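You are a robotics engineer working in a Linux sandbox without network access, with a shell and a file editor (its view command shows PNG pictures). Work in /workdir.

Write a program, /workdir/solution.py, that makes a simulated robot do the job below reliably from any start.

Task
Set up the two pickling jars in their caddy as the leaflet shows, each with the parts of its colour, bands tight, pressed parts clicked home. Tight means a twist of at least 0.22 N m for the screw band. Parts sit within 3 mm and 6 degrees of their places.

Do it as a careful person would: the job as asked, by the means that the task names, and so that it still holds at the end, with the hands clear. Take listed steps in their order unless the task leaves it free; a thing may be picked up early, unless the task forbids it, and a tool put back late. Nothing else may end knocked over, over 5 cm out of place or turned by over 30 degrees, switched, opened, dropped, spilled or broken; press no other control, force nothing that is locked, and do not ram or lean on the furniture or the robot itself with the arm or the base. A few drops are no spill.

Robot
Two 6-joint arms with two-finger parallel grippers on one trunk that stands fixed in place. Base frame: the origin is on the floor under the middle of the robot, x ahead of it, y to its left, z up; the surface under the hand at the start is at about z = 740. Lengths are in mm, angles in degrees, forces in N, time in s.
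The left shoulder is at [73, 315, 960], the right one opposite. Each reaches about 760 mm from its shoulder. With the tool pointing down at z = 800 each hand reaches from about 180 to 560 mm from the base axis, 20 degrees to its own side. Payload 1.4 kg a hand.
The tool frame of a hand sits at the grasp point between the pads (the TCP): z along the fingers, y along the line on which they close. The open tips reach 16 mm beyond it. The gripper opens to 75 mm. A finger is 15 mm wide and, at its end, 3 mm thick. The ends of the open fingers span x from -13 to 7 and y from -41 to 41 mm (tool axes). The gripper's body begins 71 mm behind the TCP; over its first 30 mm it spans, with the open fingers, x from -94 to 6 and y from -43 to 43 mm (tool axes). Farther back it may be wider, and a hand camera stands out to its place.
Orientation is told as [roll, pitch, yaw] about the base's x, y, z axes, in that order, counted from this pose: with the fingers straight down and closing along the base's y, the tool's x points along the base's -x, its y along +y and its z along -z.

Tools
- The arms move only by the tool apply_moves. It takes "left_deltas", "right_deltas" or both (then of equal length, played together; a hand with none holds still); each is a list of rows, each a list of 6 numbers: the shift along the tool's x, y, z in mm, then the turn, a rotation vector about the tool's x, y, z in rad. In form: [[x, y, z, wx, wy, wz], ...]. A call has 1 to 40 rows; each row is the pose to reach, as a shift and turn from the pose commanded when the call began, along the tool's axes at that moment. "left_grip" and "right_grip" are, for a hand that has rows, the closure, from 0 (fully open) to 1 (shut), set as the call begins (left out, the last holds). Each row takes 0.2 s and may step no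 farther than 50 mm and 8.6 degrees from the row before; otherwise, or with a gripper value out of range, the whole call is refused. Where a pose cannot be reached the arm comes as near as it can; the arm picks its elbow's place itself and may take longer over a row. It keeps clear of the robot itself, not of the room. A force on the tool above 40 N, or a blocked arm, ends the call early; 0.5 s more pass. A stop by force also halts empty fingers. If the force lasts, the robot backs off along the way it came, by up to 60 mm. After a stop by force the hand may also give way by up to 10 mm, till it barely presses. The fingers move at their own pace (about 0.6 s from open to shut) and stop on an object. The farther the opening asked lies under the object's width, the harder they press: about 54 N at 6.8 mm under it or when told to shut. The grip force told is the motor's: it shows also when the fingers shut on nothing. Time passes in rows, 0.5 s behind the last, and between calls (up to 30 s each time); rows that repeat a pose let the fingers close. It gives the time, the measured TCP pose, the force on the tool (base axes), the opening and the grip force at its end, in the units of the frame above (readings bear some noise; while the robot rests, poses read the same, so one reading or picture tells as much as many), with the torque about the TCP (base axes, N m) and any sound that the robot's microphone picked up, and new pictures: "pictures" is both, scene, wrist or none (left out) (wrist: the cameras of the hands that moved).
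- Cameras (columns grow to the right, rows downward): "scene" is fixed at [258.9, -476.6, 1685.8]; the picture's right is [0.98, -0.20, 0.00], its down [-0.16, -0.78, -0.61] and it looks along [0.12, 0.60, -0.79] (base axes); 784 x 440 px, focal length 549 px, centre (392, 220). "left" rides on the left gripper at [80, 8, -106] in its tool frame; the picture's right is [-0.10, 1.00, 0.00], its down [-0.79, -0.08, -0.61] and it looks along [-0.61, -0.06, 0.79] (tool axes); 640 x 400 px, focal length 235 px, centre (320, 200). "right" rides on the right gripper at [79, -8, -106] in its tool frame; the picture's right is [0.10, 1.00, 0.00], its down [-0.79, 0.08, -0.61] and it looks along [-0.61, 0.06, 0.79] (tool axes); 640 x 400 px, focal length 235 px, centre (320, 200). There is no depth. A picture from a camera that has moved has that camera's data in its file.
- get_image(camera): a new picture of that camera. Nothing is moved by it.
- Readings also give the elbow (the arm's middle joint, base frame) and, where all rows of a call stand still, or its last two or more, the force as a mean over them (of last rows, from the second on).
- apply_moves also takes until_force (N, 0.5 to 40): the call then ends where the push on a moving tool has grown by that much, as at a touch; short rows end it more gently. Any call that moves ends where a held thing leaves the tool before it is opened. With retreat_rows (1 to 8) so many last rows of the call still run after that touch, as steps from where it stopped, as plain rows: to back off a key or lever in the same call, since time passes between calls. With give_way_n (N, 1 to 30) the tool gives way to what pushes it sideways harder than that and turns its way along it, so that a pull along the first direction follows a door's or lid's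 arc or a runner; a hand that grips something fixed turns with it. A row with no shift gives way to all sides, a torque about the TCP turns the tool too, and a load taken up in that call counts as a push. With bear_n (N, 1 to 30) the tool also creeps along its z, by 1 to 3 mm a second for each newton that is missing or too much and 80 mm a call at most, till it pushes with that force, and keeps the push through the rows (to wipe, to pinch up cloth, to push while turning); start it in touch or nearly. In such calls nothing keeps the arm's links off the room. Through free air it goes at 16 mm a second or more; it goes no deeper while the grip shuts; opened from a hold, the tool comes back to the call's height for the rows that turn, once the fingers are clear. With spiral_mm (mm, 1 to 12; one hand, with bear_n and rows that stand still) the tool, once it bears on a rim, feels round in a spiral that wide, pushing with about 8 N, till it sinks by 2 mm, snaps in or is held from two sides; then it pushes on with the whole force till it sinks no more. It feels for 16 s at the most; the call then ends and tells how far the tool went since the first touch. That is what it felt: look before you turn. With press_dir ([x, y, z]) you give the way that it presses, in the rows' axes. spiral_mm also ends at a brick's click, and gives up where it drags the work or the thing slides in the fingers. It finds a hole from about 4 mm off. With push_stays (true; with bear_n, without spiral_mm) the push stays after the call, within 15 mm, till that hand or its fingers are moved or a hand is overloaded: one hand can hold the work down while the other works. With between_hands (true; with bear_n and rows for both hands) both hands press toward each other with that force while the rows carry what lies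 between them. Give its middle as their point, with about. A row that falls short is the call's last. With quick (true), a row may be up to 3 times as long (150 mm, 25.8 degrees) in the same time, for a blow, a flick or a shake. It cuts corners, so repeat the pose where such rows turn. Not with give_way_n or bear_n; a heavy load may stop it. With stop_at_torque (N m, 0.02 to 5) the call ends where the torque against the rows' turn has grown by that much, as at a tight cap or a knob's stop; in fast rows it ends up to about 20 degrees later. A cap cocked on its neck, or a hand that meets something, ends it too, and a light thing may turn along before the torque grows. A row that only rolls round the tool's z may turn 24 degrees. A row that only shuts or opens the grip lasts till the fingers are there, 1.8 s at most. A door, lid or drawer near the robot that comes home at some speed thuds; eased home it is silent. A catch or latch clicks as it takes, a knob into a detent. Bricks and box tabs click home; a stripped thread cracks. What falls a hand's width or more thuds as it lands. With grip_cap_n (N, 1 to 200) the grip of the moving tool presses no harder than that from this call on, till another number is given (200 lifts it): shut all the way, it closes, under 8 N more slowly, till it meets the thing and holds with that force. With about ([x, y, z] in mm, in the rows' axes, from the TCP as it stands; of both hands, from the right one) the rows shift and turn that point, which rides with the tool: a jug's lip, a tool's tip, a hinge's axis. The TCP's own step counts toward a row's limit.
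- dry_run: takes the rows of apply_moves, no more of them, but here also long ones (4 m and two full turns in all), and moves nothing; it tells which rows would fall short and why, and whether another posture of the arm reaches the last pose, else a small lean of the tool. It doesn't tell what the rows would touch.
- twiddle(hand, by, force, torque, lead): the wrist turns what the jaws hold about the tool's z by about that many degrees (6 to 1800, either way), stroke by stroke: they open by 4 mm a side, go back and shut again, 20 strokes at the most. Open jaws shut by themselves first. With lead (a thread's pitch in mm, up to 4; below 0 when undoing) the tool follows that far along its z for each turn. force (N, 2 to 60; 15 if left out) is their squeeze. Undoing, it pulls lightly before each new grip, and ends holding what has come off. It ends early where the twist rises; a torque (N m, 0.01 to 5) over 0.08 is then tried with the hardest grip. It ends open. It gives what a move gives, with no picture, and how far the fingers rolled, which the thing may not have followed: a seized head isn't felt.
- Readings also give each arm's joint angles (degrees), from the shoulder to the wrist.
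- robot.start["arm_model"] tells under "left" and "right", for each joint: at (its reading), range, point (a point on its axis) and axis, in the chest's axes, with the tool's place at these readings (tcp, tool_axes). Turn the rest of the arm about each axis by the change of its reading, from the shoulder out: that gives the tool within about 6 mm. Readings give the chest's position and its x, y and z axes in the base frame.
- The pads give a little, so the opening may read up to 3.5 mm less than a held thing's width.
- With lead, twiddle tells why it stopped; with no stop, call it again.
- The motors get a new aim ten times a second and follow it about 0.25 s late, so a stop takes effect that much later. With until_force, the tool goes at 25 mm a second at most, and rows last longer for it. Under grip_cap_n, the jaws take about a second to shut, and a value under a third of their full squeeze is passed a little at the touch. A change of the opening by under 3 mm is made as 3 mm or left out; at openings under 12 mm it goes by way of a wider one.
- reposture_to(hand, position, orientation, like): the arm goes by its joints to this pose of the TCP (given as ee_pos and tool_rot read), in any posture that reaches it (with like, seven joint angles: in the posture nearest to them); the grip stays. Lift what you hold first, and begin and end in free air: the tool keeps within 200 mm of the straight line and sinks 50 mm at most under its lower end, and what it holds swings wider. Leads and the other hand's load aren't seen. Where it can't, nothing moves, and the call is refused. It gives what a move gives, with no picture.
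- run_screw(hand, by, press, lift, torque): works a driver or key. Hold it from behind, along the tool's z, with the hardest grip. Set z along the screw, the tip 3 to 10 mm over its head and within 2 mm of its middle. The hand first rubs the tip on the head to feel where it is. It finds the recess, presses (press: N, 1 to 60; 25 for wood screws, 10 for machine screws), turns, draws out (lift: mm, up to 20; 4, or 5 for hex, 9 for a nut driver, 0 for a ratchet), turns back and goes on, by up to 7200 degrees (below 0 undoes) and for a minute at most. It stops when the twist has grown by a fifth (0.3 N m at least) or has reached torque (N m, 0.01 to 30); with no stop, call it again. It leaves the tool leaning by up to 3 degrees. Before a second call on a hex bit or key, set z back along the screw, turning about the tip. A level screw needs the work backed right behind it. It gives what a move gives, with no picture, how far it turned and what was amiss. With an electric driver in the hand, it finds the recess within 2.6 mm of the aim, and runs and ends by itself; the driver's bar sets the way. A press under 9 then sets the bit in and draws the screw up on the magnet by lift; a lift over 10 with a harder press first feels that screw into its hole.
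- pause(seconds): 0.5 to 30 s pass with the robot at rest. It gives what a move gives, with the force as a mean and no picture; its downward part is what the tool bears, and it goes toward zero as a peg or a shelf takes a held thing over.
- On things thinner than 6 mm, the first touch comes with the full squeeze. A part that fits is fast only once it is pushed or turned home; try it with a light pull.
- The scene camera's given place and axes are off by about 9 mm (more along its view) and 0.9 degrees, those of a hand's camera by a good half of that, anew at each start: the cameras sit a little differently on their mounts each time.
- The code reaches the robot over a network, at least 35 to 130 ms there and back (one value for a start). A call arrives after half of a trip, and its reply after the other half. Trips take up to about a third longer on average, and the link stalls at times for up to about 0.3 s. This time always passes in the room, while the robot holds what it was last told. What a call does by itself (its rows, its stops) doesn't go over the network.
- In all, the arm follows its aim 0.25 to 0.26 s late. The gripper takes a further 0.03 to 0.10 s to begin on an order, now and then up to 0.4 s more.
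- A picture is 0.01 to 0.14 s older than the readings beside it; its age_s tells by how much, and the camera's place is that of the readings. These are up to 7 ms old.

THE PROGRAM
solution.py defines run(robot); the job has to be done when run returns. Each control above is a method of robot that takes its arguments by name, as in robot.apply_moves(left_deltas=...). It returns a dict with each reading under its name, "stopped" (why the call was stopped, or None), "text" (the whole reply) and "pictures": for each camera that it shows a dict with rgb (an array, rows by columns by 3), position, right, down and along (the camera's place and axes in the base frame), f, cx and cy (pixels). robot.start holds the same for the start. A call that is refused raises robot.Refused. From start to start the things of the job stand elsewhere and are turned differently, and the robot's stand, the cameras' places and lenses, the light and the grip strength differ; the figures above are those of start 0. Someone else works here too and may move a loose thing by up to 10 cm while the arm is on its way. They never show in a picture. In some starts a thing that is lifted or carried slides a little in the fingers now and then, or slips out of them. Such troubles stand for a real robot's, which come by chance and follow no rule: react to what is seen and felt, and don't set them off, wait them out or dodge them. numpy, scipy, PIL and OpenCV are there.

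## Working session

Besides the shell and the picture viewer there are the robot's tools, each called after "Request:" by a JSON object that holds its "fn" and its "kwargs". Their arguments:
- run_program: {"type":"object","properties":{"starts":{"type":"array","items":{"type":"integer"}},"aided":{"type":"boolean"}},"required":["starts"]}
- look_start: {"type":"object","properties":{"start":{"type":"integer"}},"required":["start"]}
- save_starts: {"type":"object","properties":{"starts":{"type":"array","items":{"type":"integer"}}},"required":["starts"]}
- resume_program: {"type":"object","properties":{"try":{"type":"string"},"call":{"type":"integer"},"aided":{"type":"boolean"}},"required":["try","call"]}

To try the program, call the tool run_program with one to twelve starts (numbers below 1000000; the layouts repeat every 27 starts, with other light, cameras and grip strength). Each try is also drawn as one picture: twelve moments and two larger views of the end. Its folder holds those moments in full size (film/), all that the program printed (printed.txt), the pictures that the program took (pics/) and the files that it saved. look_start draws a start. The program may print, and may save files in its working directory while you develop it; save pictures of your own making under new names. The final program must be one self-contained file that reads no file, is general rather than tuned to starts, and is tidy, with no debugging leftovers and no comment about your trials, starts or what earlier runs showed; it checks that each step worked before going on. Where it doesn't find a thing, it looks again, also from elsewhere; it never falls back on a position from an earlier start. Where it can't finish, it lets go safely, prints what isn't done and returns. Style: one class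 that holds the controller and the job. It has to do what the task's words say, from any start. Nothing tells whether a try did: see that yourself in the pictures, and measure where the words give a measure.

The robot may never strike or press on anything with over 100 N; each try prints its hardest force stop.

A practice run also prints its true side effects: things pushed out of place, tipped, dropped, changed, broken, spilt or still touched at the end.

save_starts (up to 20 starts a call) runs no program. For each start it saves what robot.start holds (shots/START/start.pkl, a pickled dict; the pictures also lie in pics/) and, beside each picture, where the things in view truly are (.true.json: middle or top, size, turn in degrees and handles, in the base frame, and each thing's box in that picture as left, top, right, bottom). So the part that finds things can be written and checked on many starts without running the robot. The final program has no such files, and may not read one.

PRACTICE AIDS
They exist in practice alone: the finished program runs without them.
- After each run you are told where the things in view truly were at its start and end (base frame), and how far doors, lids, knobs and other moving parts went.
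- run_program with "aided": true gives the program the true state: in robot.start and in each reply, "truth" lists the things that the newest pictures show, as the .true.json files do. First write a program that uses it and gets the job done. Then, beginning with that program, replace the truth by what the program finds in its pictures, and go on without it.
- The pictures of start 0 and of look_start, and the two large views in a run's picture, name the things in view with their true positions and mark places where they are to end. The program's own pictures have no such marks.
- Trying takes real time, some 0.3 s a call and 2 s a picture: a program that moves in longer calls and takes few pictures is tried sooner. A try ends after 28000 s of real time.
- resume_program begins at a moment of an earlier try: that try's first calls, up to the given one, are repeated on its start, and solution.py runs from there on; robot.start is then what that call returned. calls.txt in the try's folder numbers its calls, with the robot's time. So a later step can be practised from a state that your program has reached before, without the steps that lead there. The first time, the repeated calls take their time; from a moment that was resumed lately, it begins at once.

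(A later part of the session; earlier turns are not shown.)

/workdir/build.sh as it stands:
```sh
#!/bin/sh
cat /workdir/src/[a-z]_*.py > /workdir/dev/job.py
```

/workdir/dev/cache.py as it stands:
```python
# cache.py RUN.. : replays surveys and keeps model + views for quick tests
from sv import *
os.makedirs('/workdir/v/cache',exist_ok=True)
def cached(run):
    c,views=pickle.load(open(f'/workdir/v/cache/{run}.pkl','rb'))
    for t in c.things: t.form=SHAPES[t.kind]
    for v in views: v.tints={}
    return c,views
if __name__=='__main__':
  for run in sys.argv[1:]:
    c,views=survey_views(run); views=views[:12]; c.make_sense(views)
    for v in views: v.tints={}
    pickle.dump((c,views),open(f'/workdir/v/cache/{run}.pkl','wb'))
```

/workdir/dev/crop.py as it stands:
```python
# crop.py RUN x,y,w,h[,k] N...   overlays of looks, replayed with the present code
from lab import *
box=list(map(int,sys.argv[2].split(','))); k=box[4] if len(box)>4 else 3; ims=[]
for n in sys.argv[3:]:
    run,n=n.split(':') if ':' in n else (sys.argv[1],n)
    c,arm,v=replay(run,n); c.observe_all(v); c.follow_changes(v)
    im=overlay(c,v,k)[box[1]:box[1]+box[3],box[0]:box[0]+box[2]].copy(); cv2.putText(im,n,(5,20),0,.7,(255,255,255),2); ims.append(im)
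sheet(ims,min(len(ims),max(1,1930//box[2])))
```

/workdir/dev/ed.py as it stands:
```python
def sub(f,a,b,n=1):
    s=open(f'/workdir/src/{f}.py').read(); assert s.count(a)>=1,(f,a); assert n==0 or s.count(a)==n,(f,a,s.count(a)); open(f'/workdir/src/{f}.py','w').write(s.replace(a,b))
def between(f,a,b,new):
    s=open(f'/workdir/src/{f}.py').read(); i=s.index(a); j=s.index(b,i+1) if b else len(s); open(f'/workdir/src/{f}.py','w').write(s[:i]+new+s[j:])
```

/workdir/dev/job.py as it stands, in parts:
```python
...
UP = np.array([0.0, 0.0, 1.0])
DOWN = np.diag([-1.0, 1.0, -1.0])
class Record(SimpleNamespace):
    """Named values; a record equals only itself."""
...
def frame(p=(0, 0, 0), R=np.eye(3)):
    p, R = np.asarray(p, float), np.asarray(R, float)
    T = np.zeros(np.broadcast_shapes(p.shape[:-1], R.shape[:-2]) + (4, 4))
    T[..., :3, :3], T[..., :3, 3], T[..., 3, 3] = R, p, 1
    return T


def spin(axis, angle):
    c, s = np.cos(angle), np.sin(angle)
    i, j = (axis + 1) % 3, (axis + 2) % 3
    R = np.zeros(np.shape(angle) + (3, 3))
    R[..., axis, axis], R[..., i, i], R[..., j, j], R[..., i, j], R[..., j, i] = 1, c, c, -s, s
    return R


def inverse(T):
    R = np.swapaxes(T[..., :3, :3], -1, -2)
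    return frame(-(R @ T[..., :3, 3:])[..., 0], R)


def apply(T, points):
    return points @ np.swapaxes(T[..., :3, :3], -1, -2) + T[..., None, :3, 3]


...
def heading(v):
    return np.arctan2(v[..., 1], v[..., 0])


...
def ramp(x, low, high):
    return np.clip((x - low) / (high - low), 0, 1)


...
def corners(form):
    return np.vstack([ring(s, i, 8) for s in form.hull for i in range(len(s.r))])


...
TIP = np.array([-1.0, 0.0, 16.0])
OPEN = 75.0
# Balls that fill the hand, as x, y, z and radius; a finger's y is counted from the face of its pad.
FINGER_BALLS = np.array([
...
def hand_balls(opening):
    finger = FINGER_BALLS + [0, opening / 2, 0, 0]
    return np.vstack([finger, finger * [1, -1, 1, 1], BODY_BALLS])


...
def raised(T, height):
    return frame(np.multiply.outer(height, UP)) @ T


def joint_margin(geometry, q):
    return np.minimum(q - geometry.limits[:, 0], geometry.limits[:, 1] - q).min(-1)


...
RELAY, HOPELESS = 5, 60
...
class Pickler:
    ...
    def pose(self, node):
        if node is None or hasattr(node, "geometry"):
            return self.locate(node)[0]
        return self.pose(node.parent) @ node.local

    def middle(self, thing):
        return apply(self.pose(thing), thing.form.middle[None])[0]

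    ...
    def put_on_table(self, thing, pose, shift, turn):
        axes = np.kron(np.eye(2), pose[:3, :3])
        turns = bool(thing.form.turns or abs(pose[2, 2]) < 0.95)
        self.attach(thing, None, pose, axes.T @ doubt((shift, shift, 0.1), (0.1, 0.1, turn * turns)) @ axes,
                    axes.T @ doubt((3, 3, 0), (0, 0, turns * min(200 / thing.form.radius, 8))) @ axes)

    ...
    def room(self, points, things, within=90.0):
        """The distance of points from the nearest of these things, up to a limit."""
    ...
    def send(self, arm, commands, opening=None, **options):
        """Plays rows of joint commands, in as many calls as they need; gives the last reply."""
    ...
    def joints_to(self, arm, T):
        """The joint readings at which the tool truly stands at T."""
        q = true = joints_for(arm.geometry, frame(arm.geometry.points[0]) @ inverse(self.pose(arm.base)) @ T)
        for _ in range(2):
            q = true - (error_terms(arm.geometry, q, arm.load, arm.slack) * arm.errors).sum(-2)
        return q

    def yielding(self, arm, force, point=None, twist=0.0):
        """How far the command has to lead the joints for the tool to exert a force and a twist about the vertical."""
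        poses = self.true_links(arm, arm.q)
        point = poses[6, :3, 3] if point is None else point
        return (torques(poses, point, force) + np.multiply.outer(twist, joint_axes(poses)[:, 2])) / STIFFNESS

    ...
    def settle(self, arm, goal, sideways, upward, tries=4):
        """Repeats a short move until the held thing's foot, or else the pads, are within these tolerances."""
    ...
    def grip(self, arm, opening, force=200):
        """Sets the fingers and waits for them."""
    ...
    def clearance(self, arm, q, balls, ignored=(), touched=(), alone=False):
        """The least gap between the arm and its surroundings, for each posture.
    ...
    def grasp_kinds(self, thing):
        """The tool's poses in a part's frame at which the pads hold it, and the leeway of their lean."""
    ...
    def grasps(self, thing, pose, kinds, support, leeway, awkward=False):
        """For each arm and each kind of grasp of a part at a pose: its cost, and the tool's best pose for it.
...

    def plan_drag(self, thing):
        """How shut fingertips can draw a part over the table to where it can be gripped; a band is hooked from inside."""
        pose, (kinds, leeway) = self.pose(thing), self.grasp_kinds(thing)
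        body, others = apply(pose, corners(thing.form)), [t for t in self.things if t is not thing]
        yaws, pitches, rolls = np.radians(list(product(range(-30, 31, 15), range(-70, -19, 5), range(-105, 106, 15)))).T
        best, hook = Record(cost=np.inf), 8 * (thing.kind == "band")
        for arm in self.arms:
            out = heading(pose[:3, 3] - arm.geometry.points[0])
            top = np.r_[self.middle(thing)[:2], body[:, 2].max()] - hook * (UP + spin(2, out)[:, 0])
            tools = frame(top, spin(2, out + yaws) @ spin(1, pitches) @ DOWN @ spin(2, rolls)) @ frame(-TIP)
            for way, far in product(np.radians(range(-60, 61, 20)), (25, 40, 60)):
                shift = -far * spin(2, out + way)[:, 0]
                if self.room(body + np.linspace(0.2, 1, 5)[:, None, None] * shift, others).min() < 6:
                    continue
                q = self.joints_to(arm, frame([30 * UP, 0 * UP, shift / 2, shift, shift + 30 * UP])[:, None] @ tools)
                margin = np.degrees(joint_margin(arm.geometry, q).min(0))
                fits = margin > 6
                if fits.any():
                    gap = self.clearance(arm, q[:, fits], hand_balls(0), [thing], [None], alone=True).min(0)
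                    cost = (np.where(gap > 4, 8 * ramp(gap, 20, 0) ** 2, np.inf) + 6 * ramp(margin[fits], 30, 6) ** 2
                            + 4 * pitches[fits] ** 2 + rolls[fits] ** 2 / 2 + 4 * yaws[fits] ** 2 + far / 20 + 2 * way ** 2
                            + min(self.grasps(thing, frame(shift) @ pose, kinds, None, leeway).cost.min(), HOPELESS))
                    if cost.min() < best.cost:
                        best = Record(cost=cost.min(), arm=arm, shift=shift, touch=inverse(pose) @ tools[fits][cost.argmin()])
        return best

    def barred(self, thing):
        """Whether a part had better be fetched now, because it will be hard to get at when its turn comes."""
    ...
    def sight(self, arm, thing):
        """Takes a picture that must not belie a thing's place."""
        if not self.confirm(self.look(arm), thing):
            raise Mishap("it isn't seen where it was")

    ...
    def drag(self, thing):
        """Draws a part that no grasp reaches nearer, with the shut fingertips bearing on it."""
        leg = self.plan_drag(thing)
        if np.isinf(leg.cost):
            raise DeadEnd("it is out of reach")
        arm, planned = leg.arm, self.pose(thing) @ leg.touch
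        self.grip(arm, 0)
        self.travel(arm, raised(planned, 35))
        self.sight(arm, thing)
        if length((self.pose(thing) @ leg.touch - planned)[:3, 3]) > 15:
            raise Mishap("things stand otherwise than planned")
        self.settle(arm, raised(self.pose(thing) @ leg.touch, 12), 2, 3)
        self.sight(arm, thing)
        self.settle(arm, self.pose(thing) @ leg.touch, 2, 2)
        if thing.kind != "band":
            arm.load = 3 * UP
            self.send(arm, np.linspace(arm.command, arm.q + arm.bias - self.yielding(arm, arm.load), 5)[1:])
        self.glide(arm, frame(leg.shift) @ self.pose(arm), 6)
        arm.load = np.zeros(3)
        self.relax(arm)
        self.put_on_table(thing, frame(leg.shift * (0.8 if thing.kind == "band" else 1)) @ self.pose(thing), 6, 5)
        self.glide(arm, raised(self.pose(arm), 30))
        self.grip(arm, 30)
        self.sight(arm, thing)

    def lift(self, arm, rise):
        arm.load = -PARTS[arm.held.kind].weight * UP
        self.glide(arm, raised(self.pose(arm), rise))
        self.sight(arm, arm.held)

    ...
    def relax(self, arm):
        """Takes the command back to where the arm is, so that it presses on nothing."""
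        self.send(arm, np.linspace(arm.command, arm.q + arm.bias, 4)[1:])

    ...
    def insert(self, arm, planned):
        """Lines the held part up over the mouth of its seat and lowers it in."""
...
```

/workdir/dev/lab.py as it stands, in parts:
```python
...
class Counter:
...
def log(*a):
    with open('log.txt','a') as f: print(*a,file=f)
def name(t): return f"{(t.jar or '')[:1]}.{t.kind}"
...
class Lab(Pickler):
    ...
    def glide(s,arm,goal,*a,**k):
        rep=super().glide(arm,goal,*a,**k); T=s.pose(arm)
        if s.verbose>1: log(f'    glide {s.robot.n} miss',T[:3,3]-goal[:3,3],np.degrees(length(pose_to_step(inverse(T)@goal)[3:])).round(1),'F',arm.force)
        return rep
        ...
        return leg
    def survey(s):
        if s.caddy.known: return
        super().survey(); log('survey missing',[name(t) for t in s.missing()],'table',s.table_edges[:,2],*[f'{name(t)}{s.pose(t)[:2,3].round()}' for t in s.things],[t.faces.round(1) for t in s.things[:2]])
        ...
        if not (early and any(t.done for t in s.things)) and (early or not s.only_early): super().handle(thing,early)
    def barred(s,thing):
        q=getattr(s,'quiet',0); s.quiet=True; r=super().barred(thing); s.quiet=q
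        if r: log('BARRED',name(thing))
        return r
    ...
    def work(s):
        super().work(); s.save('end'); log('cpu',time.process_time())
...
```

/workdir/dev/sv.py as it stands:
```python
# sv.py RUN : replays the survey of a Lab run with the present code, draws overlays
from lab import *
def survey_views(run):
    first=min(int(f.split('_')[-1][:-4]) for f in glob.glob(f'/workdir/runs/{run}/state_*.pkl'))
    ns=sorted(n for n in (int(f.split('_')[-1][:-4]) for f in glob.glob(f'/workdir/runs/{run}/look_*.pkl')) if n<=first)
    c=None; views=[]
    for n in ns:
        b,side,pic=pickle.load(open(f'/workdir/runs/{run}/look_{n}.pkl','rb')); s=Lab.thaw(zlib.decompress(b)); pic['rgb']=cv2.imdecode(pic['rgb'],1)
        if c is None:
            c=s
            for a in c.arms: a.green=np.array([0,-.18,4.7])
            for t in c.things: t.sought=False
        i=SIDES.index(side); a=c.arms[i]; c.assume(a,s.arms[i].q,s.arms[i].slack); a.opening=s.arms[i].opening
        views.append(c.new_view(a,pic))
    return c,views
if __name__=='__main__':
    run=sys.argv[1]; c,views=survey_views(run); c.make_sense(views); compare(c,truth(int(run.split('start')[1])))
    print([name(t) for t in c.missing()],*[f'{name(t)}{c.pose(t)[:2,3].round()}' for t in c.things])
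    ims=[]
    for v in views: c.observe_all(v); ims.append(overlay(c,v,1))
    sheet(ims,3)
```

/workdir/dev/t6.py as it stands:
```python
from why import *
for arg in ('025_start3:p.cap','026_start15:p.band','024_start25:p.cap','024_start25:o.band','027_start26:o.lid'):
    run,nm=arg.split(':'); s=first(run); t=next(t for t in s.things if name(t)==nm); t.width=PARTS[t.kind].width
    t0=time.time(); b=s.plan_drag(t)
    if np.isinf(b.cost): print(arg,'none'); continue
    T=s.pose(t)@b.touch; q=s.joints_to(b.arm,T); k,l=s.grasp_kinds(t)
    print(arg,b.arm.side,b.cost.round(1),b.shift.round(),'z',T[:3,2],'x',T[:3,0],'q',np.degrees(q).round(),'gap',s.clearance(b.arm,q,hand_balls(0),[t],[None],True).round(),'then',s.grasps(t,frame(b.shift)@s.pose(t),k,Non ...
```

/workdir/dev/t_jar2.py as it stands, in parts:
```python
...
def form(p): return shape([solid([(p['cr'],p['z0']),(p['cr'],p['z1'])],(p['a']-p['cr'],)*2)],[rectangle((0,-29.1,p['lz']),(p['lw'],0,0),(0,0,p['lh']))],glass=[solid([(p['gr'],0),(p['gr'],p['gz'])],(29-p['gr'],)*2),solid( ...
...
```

```bash
cd /workdir/runs; cut -c1-220 030_start52/log.txt | sed 's/np.float64//g' | head -130; echo; grep -v '^survey' 030_start53/log.txt | cut -c1-200 | head -40
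```

```text
survey missing [] table [-330.  730. 1060.  630.] p.jar[668. 148.] o.jar[ 686. -254.] p.weight[561. 171.] o.weight[ 409. -415.] p.lid[450. -22.] o.lid[ 435. -254.] p.band[492. 352.] o.band[ 788. -396.] p.grommet[432.  52
BARRED p.cap
== p.cap at call 28 t 60.2 real 5151
 plan p.cap left cost inf [742. 242. 756.] yaw -0 lean -60 -> seat [440. 255. 765.] yaw -262 lean 30 (0.0s)
   look 32: p.cap(112,0.99,0.74) .block!(37,0.02,0.04)
    glide 33 miss [ 0.75 -0.77  0.89] 0.4 F [-0.6  0.   0.8]
  settle [32-33] 2 3  F [-0.6  0.   0.8] Mz -0.02 w 0.0
   look 34: p.jar!(23,0.49,0.17) p.cap(122,0.95,0.67)
    glide 35 miss [ 1.38 -1.41  5.01] 0.4 F [-1.6  0.5  1.2]
    glide 36 miss [ 2.46 -0.89  5.35] 0.9 F [ 1.1 -0.5  0.9]
    glide 37 miss [ 3.73 -0.61  5.3 ] 1.0 F [ 1.4 -0.1  1.1]
    glide 38 miss [ 4.24 -0.95  4.44] 1.3 F [-2.4  0.   1.1]
  settle [34-38] 2 2  F [-2.4  0.   1.1] Mz 0.05 w 0.0
    glide 40 miss [ -5.46  -7.81 -12.75] 1.5 F [ 3.2 -1.5  1.1]
    glide 42 miss [ 0.17  0.22 -0.87] 0.2 F [ 1.8  0.  -1.1]
   look 45: p.cap!(96,0.93,0.78) .block(178,0.93,0.81)
  drag [28-45]  F [ 1.7 -0.2 -0.9] Mz -0.01 w 29.9
BARRED p.cap
== p.cap at call 45 t 97.6 real 5173
 plan p.cap left cost inf [742. 242. 756.] yaw -0 lean -60 -> seat [440. 254. 765.] yaw -262 lean 30 (0.0s)
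   look 49: p.cap(112,0.96,0.65)
    glide 50 miss [1.6  0.31 3.89] 0.4 F [-0.3  0.3  0.7]
    glide 51 miss [0.73 0.3  0.59] 0.2 F [0.  0.3 0.9]
  settle [49-51] 2 3  F [0.  0.3 0.9] Mz -0.01 w 0.0
   look 52: p.cap(122,0.88,0.58)
    glide 53 miss [ 2.14 -0.05  5.65] 0.6 F [-1.1  0.3  1.4]
    glide 54 miss [ 2.95 -0.36  5.66] 0.8 F [-3.7 -0.5  1.9]
    glide 55 miss [ 3.11 -0.6   5.32] 1.0 F [-2.9  0.7  1.7]
    glide 56 miss [ 3.4  -0.59  5.13] 1.0 F [-2.5 -0.1  1. ]
  settle [52-56] 2 2  F [-2.5 -0.1  1. ] Mz -0.01 w 0.0
    glide 58 miss [ -5.89   0.03 -12.93] 1.7 F [2.4 0.4 0.3]
    glide 60 miss [ 1.19 -0.06  1.18] 0.4 F [ 1.1 -0.3 -0.7]
   look 63: p.cap!(95,0.79,0.65) .block(192,0.69,0.78)
  drag [45-63]  F [ 0.2  0.3 -0.6] Mz -0.01 w 29.9
BARRED p.cap
== p.cap at call 63 t 125.6 real 5192
 plan p.cap left cost inf [741. 242. 756.] yaw -0 lean -60 -> seat [440. 254. 765.] yaw -262 lean 30 (0.0s)
   look 67: p.cap(112,0.96,0.67) .block!(14,0.03,0.27)
    glide 68 miss [ 2.78 -0.1   7.06] 0.8 F [-0.2  0.3  1.1]
    glide 69 miss [ 0.14 -0.09 -1.45] 0.1 F [-4.   0.4  0.7]
  settle [67-69] 2 3  F [-4.   0.4  0.7] Mz 0.01 w 0.0
   look 70: p.cap(120,0.84,0.61)
    glide 71 miss [ 2.33 -0.12  6.  ] 0.7 F [-1.4  1.   1.7]
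    glide 72 miss [ 2.52 -0.55  5.73] 0.9 F [-0.3  0.   1.5]
    glide 73 miss [2.73 0.17 5.76] 0.9 F [-0.4  1.1  1.7]
    glide 74 miss [2.81 0.06 5.67] 0.9 F [-2.   1.1  1.8]
  settle [70-74] 2 2  F [-2.   1.1  1.8] Mz -0.01 w 0.0
    glide 76 miss [ -5.39   0.78 -13.32] 1.4 F [2.5 0.6 0.3]
    glide 78 miss [-0.85  0.04 -1.49] 0.3 F [ 2.8 -0.4 -1.4]
   look 81: p.cap!(94,0.79,0.68) .block(250,0.61,0.74)
  drag [63-81]  F [ 1.  -0.2 -0.9] Mz 0.0 w 29.9
BARRED p.cap
== p.cap at call 81 t 148.8 real 5210
 plan p.cap left cost inf [741. 242. 756.] yaw -0 lean -60 -> seat [440. 255. 765.] yaw -262 lean 30 (0.0s)
   look 85: p.cap(112,0.94,0.69)
    glide 86 miss [ 4.45  1.84 10.16] 1.2 F [-1.2  1.3  0.5]
    glide 87 miss [1.51 1.58 2.1 ] 0.5 F [-2.2  0.7  1.4]
    glide 88 miss [-1.05  1.35 -2.13] 0.4 F [-1.   0.6  1.2]
  settle [85-88] 2 3  F [-1.   0.6  1.2] Mz -0.01 w 0.0
   look 89: p.cap(118,0.84,0.57)
    glide 90 miss [3.14 0.18 7.03] 0.8 F [-1.   0.8  0.3]
    glide 91 miss [ 3.75 -0.39  6.19] 1.1 F [ 1.9 -0.3  0.2]
    glide 92 miss [ 3.73 -0.63  5.41] 1.1 F [-3.1  0.3  1.6]
    glide 93 miss [ 3.84 -0.67  5.27] 1.4 F [0.9 0.4 1.9]
  settle [89-93] 2 2  F [0.9 0.4 1.9] Mz 0.01 w 0.0
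    glide 95 miss [ -4.25  -0.46 -13.01] 1.2 F [ 2.7 -0.3  0.4]
    glide 97 miss [-1.27  0.29 -2.35] 0.5 F [-0.9  0.9 -0.8]
   look 100: p.cap(99,0.75,0.66) .block(197,0.60,0.75)
  drag [81-100]  F [ 0.9 -0.3 -0.8] Mz -0.01 w 29.9
BARRED p.cap
== p.cap at call 100 t 172.6 real 5228
 plan p.cap left cost inf [739. 243. 756.] yaw -0 lean -60 -> seat [438. 254. 765.] yaw -262 lean 30 (0.0s)
   look 104: p.cap(112,0.95,0.68) .block!(14,0.04,0.41)
    glide 105 miss [ 4.96 -0.72 10.67] 1.5 F [-2.2  0.1  1.3]
    glide 106 miss [ 0.82 -0.22  1.49] 0.1 F [-0.8 -0.1  1. ]
  settle [104-106] 2 3  F [-0.8 -0.1  1. ] Mz 0.01 w 0.0
   look 107: p.cap(122,0.88,0.58)
    glide 108 miss [ 2.6  -0.5   6.74] 0.5 F [1.9 0.  0. ]
    glide 109 miss [3.01 0.46 5.91] 0.8 F [-0.8  0.   1.2]
    glide 110 miss [3.97 0.18 6.13] 1.0 F [-0.1 -0.3  2.1]
    glide 111 miss [ 4.15 -0.55  5.74] 1.2 F [ 0.  -0.6  1.1]
  settle [107-111] 2 2  F [ 0.  -0.6  1.1] Mz 0.02 w 0.0
    glide 113 miss [ -3.5    0.22 -13.42] 1.5 F [2.  0.3 0.3]
    glide 115 miss [-0.69  0.14 -2.21] 0.2 F [ 0.3  0.  -1.1]
   look 118: p.cap!(94,0.73,0.69) .block(195,0.61,0.76)
  drag [100-118]  F [ 0.4 -0.1 -0.4] Mz 0.0 w 29.9
BARRED p.cap
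== p.cap at call 118 t 195.7 real 5246
 plan p.cap left cost inf [740. 243. 756.] yaw -0 lean -60 -> seat [438. 254. 765.] yaw -262 lean 30 (0.0s)
   look 122: p.cap(112,0.96,0.67)
    glide 123 miss [0.39 1.99 3.06] 0.3 F [-3.2  0.4  0.1]
    glide 124 miss [-0.2   1.23  0.66] 0.2 F [-4.8 -0.1  1.3]
  settle [122-124] 2 3  F [-4.8 -0.1  1.3] Mz 0.0 w 0.0
   look 125: p.cap(122,0.86,0.58)
    glide 126 miss [ 1.75 -0.41  6.29] 0.6 F [-2.2 -0.1  1. ]
    glide 127 miss [ 2.82 -0.56  6.23] 0.7 F [-2.4  1.1  1. ]
    glide 128 miss [ 3.33 -0.69  5.78] 1.1 F [-4.1  0.5  1.6]
    glide 129 miss [ 4.04 -0.28  5.93] 1.1 F [-1.7  0.   1.6]
  settle [125-129] 2 2  F [-1.7  0.   1.6] Mz -0.03 w 0.0
    glide 131 miss [ -5.4   -0.59 -13.26] 1.6 F [ 3.5 -0.9  0.5]
    glide 133 miss [ 0.98  0.06 -1.56] 0.1 F [ 1.  -0.2 -0.7]
   look 136: p.cap!(95,0.78,0.69) .block(194,0.65,0.72)
  drag [118-136]  F [ 0.1 -0.3 -0.6] Mz 0.0 w 29.9
BARRED o.band
== o.band at call 136 t 218.5 real 5268
 plan o.band left cost inf [ 780. -396.  756.] yaw 0 lean -60 -> seat [ 677. -255.  848.] yaw 8 lean -60 (0.0s)
   look 143: o.jar!(88,1.00,0.19) o.band(252,0.97,0.71)
    glide 144 miss [0.64 2.26 1.39] 0.5 F [-2.5  0.   0.5]
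    glide 145 miss [0.15 0.35 0.95] 0.3 F [1.3 0.3 0. ]
  settle [143-145] 2 3  F [1.3 0.3 0. ] Mz 0.0 w 0.0
   look 146: o.band(210,0.94,0.79)
    glide 147 miss [2.57 2.23 5.92] 0.9 F [-2.8  0.1  1.4]
    glide 148 miss [2.77 1.54 6.49] 0.9 F [1.8 0.  0.8]
    glide 149 miss [2.62 1.03 5.71] 0.8 F [-0.9  1.   2.1]
    glide 150 miss [2.65 0.61 5.82] 0.9 F [-1.1  1.2  2.8]
  settle [146-150] 2 2  F [-1.1  1.2  2.8] Mz -0.02 w 0.0
    glide 151 miss [2.95 2.62 3.22] 1.0 F [ 2.6  0.2 -0.5]
    glide 153 miss [ -4.05   1.19 -11.21] 1.4 F [ 0.9 -0.1 -0.6]
   look 156: o.band(200,0.95,0.81)
  drag [136-156]  F [ 1.2 -0.3 -0.9] Mz -0.03 w 29.9
BARRED o.band
== o.band at call 156 t 261.9 real 5295
 plan o.band left cost inf [ 762. -404.  756.] yaw -0 lean -60 -> seat [ 677. -255.  848.] yaw 8 lean -60 (0.0s)
   look 160: o.band(233,0.98,0.70)
    glide 161 miss [-0.28 -0.72  2.03] 0.6 F [-1.2  0.2  2. ]
  settle [160-161] 2 3  F [-1.2  0.2  2. ] Mz -0.01 w 0.0
   look 162: o.band(210,0.92,0.76)
    glide 163 miss [1.01 0.06 5.34] 0.2 F [ 0.  -0.7  1. ]
    glide 164 miss [1.72 0.2  4.13] 0.6 F [-1.  -0.5  1.8]
    glide 165 miss [1.93 0.22 3.82] 0.6 F [-3.1 -0.1  0.9]

BARRED o.airlock
== o.airlock at call 28 t 63.3 real 5167
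 plan o.airlock right cost 11.1 [ 647. -373.  765.] yaw -68 lean -30 -> RELAY [380. 125. 764.] yaw 88 lean -30 (3.9s)
   look 33: o.airlock(188,0.48,0.50)
    glide 34 miss [-2.18  0.08 -5.74] 0.9 F [ 0.2  0.  -0.7]
  settle [33-34] 3 10  F [ 0.2  0.  -0.7] Mz 0.0 w 49.0
    glide 35 miss [0.43 0.19 6.63] 0.5 F [ 0.  -0.8 -0.2]
   look 36: o.airlock!(202,0.18,0.27)
    glide 37 miss [-0.42  1.74 -0.94] 0.5 F [1.7 0.6 0.2]
    glide 38 miss [-1.45  0.75 -1.57] 0.5 F [-4.3 -0.3  0.1]
    glide 39 miss [ 1.81 -0.54 -1.19] 0.3 F [-2.4  0.2  1.6]
    glide 40 miss [ 0.52 -0.4  -1.53] 0.3 F [-1.8  0.  -0.4]
  settle [36-40] 1.0 0.9  F [-1.8  0.  -0.4] Mz 0.03 w 49.0
  close_on [36-42]  F [0.9 0.  0.1] Mz 0.0 w 31.0
    glide 43 miss [ 1.46 -0.46  0.11] 0.5 F [ 4.6 -0.7 -0.8]
   look 44: o.airlock(202,0.29,0.66)
 plan o.airlock right cost 9.0 held -> RELAY [380. 125. 762.] yaw 89 lean -29 (2.7s)
   look 47: p.airlock!(195,0.87,0.27) o.airlock(195,0.19,0.63)
    glide 48 miss [ 0.5  -2.13 -0.1 ] 0.3 F [-1.3 -1.6  1.2]
  settle [47-48] 3 3  F [-1.3 -1.6  1.2] Mz -0.03 w 31.0
    glide 49 miss [ 0.19 -1.17  0.74] 0.3 F [-0.1  0.   0.2]
  settle [48-49] 3 1.5 2  F [-0.1  0.   0.2] Mz 0.0 w 31.0
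  bear [49-51] 1  F [-0.5 -0.9 -0.7] Mz -0.03 w 31.0
    glide 54 miss [ 0.35  0.35 -3.45] 0.2 F [0.7 1.2 0. ]
   look 55: p.airlock!(193,0.88,0.27) o.airlock(190,0.37,0.73)
  set_down [44-55]  F [0.7 1.2 0. ] Mz 0.0 w 49.0
BARRED o.lid
== o.lid at call 55 t 140.7 real 5223
 plan o.lid left cost inf [ 645. -683.  762.] yaw -0 lean -60 -> seat [ 358. -575.  859.] yaw 84 lean -60 (0.1s)
    glide 58 miss [0.46 1.04 1.77] 0.2 F [2.5 2.2 0.6]
   look 61: o.lid(173,0.98,0.87)
    glide 62 miss [ 2.31 -3.49  8.57] 1.3 F [0.5 0.  0. ]
    glide 63 miss [ 0.42 -1.24  0.53] 0.5 F [-1.4  0.1  0. ]
  settle [61-63] 2 3  F [-1.4  0.1  0. ] Mz 0.01 w 0.0
   look 64: o.lid(189,0.85,0.88)
    glide 65 miss [-0.44 -0.27  1.07] 0.1 F [-1.   0.5  0.4]
  settle [64-65] 2 2  F [-1.   0.5  0.4] Mz -0.03 w 0.0
    glide 67 miss [ 3.58 -1.26 -1.1 ] 1.0 F [ 2.  -1.   2.2]
    glide 69 miss [-1.74  1.03 -5.75] 0.9 F [ 0.7  0.3 -1.8]
   look 72: o.lid(178,0.90,0.84)
```

```bash
cd /workdir/runs; cut -c1-200 030_start52/log.txt | sed 's/np.float64//g' | tail -n +131; cd ../dev; python crop.py 030_start52 560,300,800,600,3 34 146 156 174
```

```text
    glide 166 miss [ 1.86 -0.57  4.37] 0.7 F [-1.3 -0.6  0.5]
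  settle [162-166] 2 2  F [-1.3 -0.6  0.5] Mz -0.02 w 0.0
    glide 167 miss [7.89 1.15 8.62] 2.2 F [ 2.5 -1.   0.3]
    glide 169 miss [-1.34  0.42 -5.25] 0.6 F [ 2.1 -0.1 -1.6]
   look 172: o.band(212,0.97,0.77)
  drag [156-172]  F [ 1.2 -0.3 -1.1] Mz -0.01 w 29.9
BARRED o.band
== o.band at call 172 t 282.0 real 5311
 plan o.band left cost inf [ 720. -412.  756.] yaw 0 lean -60 -> seat [ 676. -255.  848.] yaw 7 lean -60 (0.0s)
   look 177: o.band(236,0.97,0.75)
    glide 178 miss [ 3.53 -2.41  6.41] 0.7 F [-3.   1.   0.1]
    glide 179 miss [ 2.01 -0.63  1.58] 0.5 F [ 0.  -0.6  0. ]
    glide 180 miss [ 0.73 -0.4  -0.07] 0.2 F [ 1.7 -0.7 -0.8]
  settle [177-180] 2 3  F [ 1.7 -0.7 -0.8] Mz -0.01 w 0.0
   look 181: o.band(217,0.95,0.75)
    glide 182 miss [0.6  1.09 2.95] 0.1 F [-3.5  0.4  2.2]
    glide 183 miss [1.13 0.18 2.53] 0.5 F [0.1 0.3 0.5]
    glide 184 miss [ 1.13 -0.01  2.41] 0.4 F [-1.9  0.8  1.5]
    glide 185 miss [1.21 0.   2.51] 0.4 F [-2.   0.3  1.3]
  settle [181-185] 2 2  F [-2.   0.3  1.3] Mz -0.01 w 0.0
    glide 186 miss [ 7.13 -0.67  6.04] 1.7 F [3.1 0.2 0.5]
    glide 188 miss [-4.3   0.9  -8.16] 1.4 F [-0.1  0.5 -0.1]
   look 191: o.jar!(67,0.99,0.23) o.band(213,0.94,0.74) .block(172,0.96,0.80)
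  drag [172-191]  F [ 1.2 -0.1 -0.6] Mz -0.02 w 29.9
== end at call 192 t 330.4 real 5346
cpu 53.726552752Traceback (most recent call last):
  File "/workdir/dev/crop.py", line 6, in <module>
    c,arm,v=replay(run,n); c.observe_all(v); c.follow_changes(v)
            ~~~~~~^^^^^^^
  File "/workdir/dev/lab.py", line 98, in replay
    b,side,pic=pickle.load(open(glob.glob(f'/workdir/runs/{run}/look_{n}.pkl')[0],'rb')); c=Lab.thaw(zlib.decompress(b)); pic['rgb']=cv2.imdecode(pic['rgb'],1)
                                ~~~~~~~~~~~~~~~~~~~~~~~~~~~~~~~~~~~~~~~~~~~~~~^^^
IndexError: list index out of range
```

View /workdir/v/a.png

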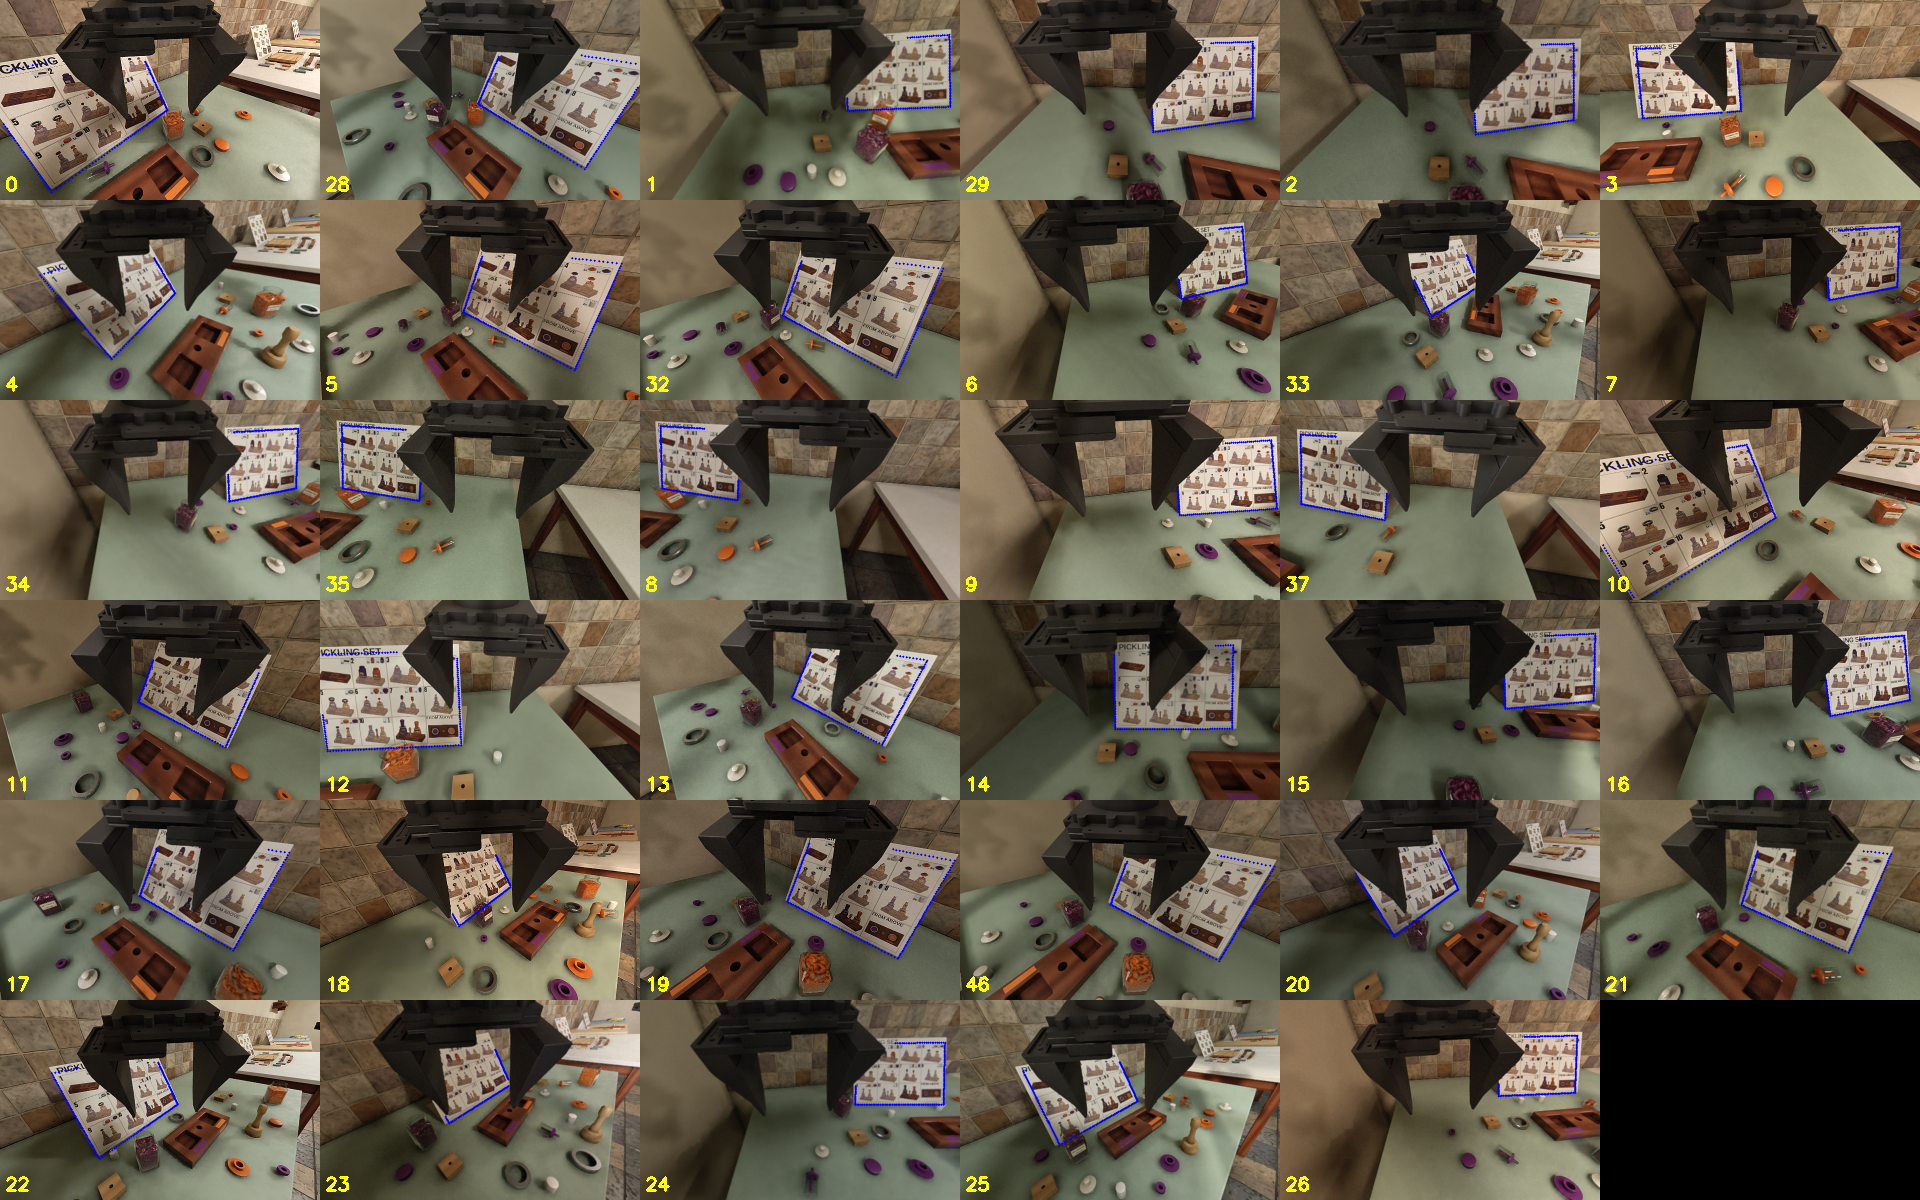

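```bash
cd /workdir/dev; python - <<'E'
from ed import *
between('g_plan','    def plan_drag(self, thing):','    def barred(','''    def plan_drag(self, thing):
        """How the shut fingers, hooked over a part's far rim or into a band, can draw it to where it can be gripped."""
        pose, (kinds, leeway) = self.pose(thing), self.grasp_kinds(thing)
        body, others = apply(pose, corners(thing.form)), [t for t in self.things if t is not thing]
        foot = self.middle(thing) * [1, 1, 0]
        yaws, pitches, rolls = np.radians(list(product((-0.35, 0, 0.35), range(-65, -19, 5), range(-105, 106, 15)))).T
        best = Record(cost=np.inf)
        for arm, aside, far in product(self.arms, np.radians(range(-45, 46, 15)), (30, 45, 60)):
            way = heading(foot - arm.geometry.points[0]) + aside
            ahead = spin(2, way)[:, 0]
            rim = body[(body @ (ahead + 2 * UP)).argmax()]
            rim = foot + rim[2] * UP + ahead * (-thing.form.solids[-1].r[-1] if thing.kind == "band" else (rim - foot) @ ahead)
            slopes = frame(rim, spin(2, way + np.degrees(yaws)) @ spin(1, pitches) @ DOWN)
            tools, shift = slopes @ frame(HOOK, spin(2, rolls)) @ frame(-TIP), -far * ahead
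            q = self.joints_to(arm, frame([30 * UP, 0 * UP, shift / 2, shift, shift + 30 * UP])[:, None] @ tools)
            margin = np.degrees(joint_margin(arm.geometry, q).min(0))
            fits = margin > 6
            if fits.any() and self.room(body + np.linspace(0.2, 1, 5)[:, None, None] * shift, others).min() > 6:
                gap = self.clearance(arm, q[:, fits], hand_balls(0), [thing], [None], alone=True).min(0)
                cost = (np.where(gap > 4, 8 * ramp(gap, 20, 0) ** 2, np.inf) + 6 * ramp(margin[fits], 30, 6) ** 2
                        + (6 * pitches ** 2 + 3 * np.cos(rolls) ** 2 + 12 * np.degrees(yaws) ** 2)[fits] + far / 20 + 2 * aside ** 2
                        + min(self.grasps(thing, frame(shift) @ pose, kinds, None, leeway).cost.min(), HOPELESS))
                if cost.min() < best.cost:
                    best = Record(cost=cost.min(), arm=arm, shift=shift, touch=inverse(pose) @ tools[fits][cost.argmin()])
        return best

''')
sub('g_plan','product((-0.35, 0, 0.35), range','product((-20, 0, 20), range')
sub('g_plan','way + np.degrees(yaws)','way + yaws')
sub('g_plan','12 * np.degrees(yaws) ** 2','12 * yaws ** 2')
sub('d_hand','OPEN = 75.0\n','HOOK = np.array([-5.0, 0.0, 13.0])\nOPEN = 75.0\n')
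between('h_work','        self.settle(arm, raised(self.pose(thing) @ leg.touch, 12), 2, 3)','    def lift(','''        self.settle(arm, raised(self.pose(thing) @ leg.touch, 14), 2, 3)
        self.sight(arm, thing)
        self.settle(arm, self.pose(thing) @ leg.touch, 2.5, 2.5, 2)
        arm.load = (0.5 if thing.kind == "band" else 1.5) * UP
        self.send(arm, np.linspace(arm.command, arm.q + arm.bias - self.yielding(arm, arm.load), 4)[1:])
        self.glide(arm, frame(leg.shift) @ self.pose(arm), 6)
        arm.load = np.zeros(3)
        self.relax(arm)
        self.put_on_table(thing, frame(0.9 * leg.shift) @ self.pose(thing), 6, 5)
        self.glide(arm, raised(self.pose(arm), 35))
        self.grip(arm, 30)
        self.sight(arm, thing)

''')
E
../build.sh; python t6.py
python - <<'E'
s=open('/workdir/dev/lab.py').read()
s=s.replace("    def survey(s):","    def plan_drag(s,thing):\n        b=super().plan_drag(thing)\n        if np.isfinite(b.cost): T=s.pose(thing)@b.touch; log(' drag',name(thing),s.middle(thing).round(),b.arm.side,b.cost.round(1),b.shift.round(),'z',T[:3,2],'x',T[:3,0])\n        return b\n    def survey(s):")
open('/workdir/dev/lab.py','w').write(s)
E
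```

```text
025_start3:p.cap left 10.7 [-41.  18.  -0.] z [ 0.7  -0.31 -0.64] x [ 0.41  0.91 -0.  ] q [-12.  82. -48. -86. -11. -96.] gap 19.0 then 2.8 1.1s
026_start15:p.band left 13.3 [-52.  30.  -0.] z [ 0.66 -0.39 -0.64] x [ 0.34  0.92 -0.2 ] q [-16.  78. -41. -84. -11. -87.] gap 38.0 then 5.3 1.1s
024_start25:p.cap left 17.4 [-42.  15.  -0.] z [ 0.63 -0.52 -0.57] x [ 0.5   0.84 -0.21] q [ -1.  86. -55. -75. -33. -98.] gap 13.0 then 3.7 1.0s
024_start25:o.band right 19.0 [-59.  -8.  -0.] z [ 0.76  0.11 -0.64] x [-0.03 -0.98 -0.2 ] q [ -7.  82. -51. -78.  10.  81.] gap 26.0 then 10.0 0.9s
027_start26:o.lid right 11.3 [-50.  33.  -0.] z [ 0.69 -0.44 -0.57] x [ 0.54  0.84 -0.  ] q [-37.  84. -51. -89.   4. -89.] gap 31.0 then 1.7 0.9s
```

```bash
cd /workdir; cat > solution.py <<'E'
import sys; sys.path.insert(0,'/workdir/dev')
from lab import *
def run(robot): Lab(Counter(robot)).work()
E
```

```text
(no output)
```

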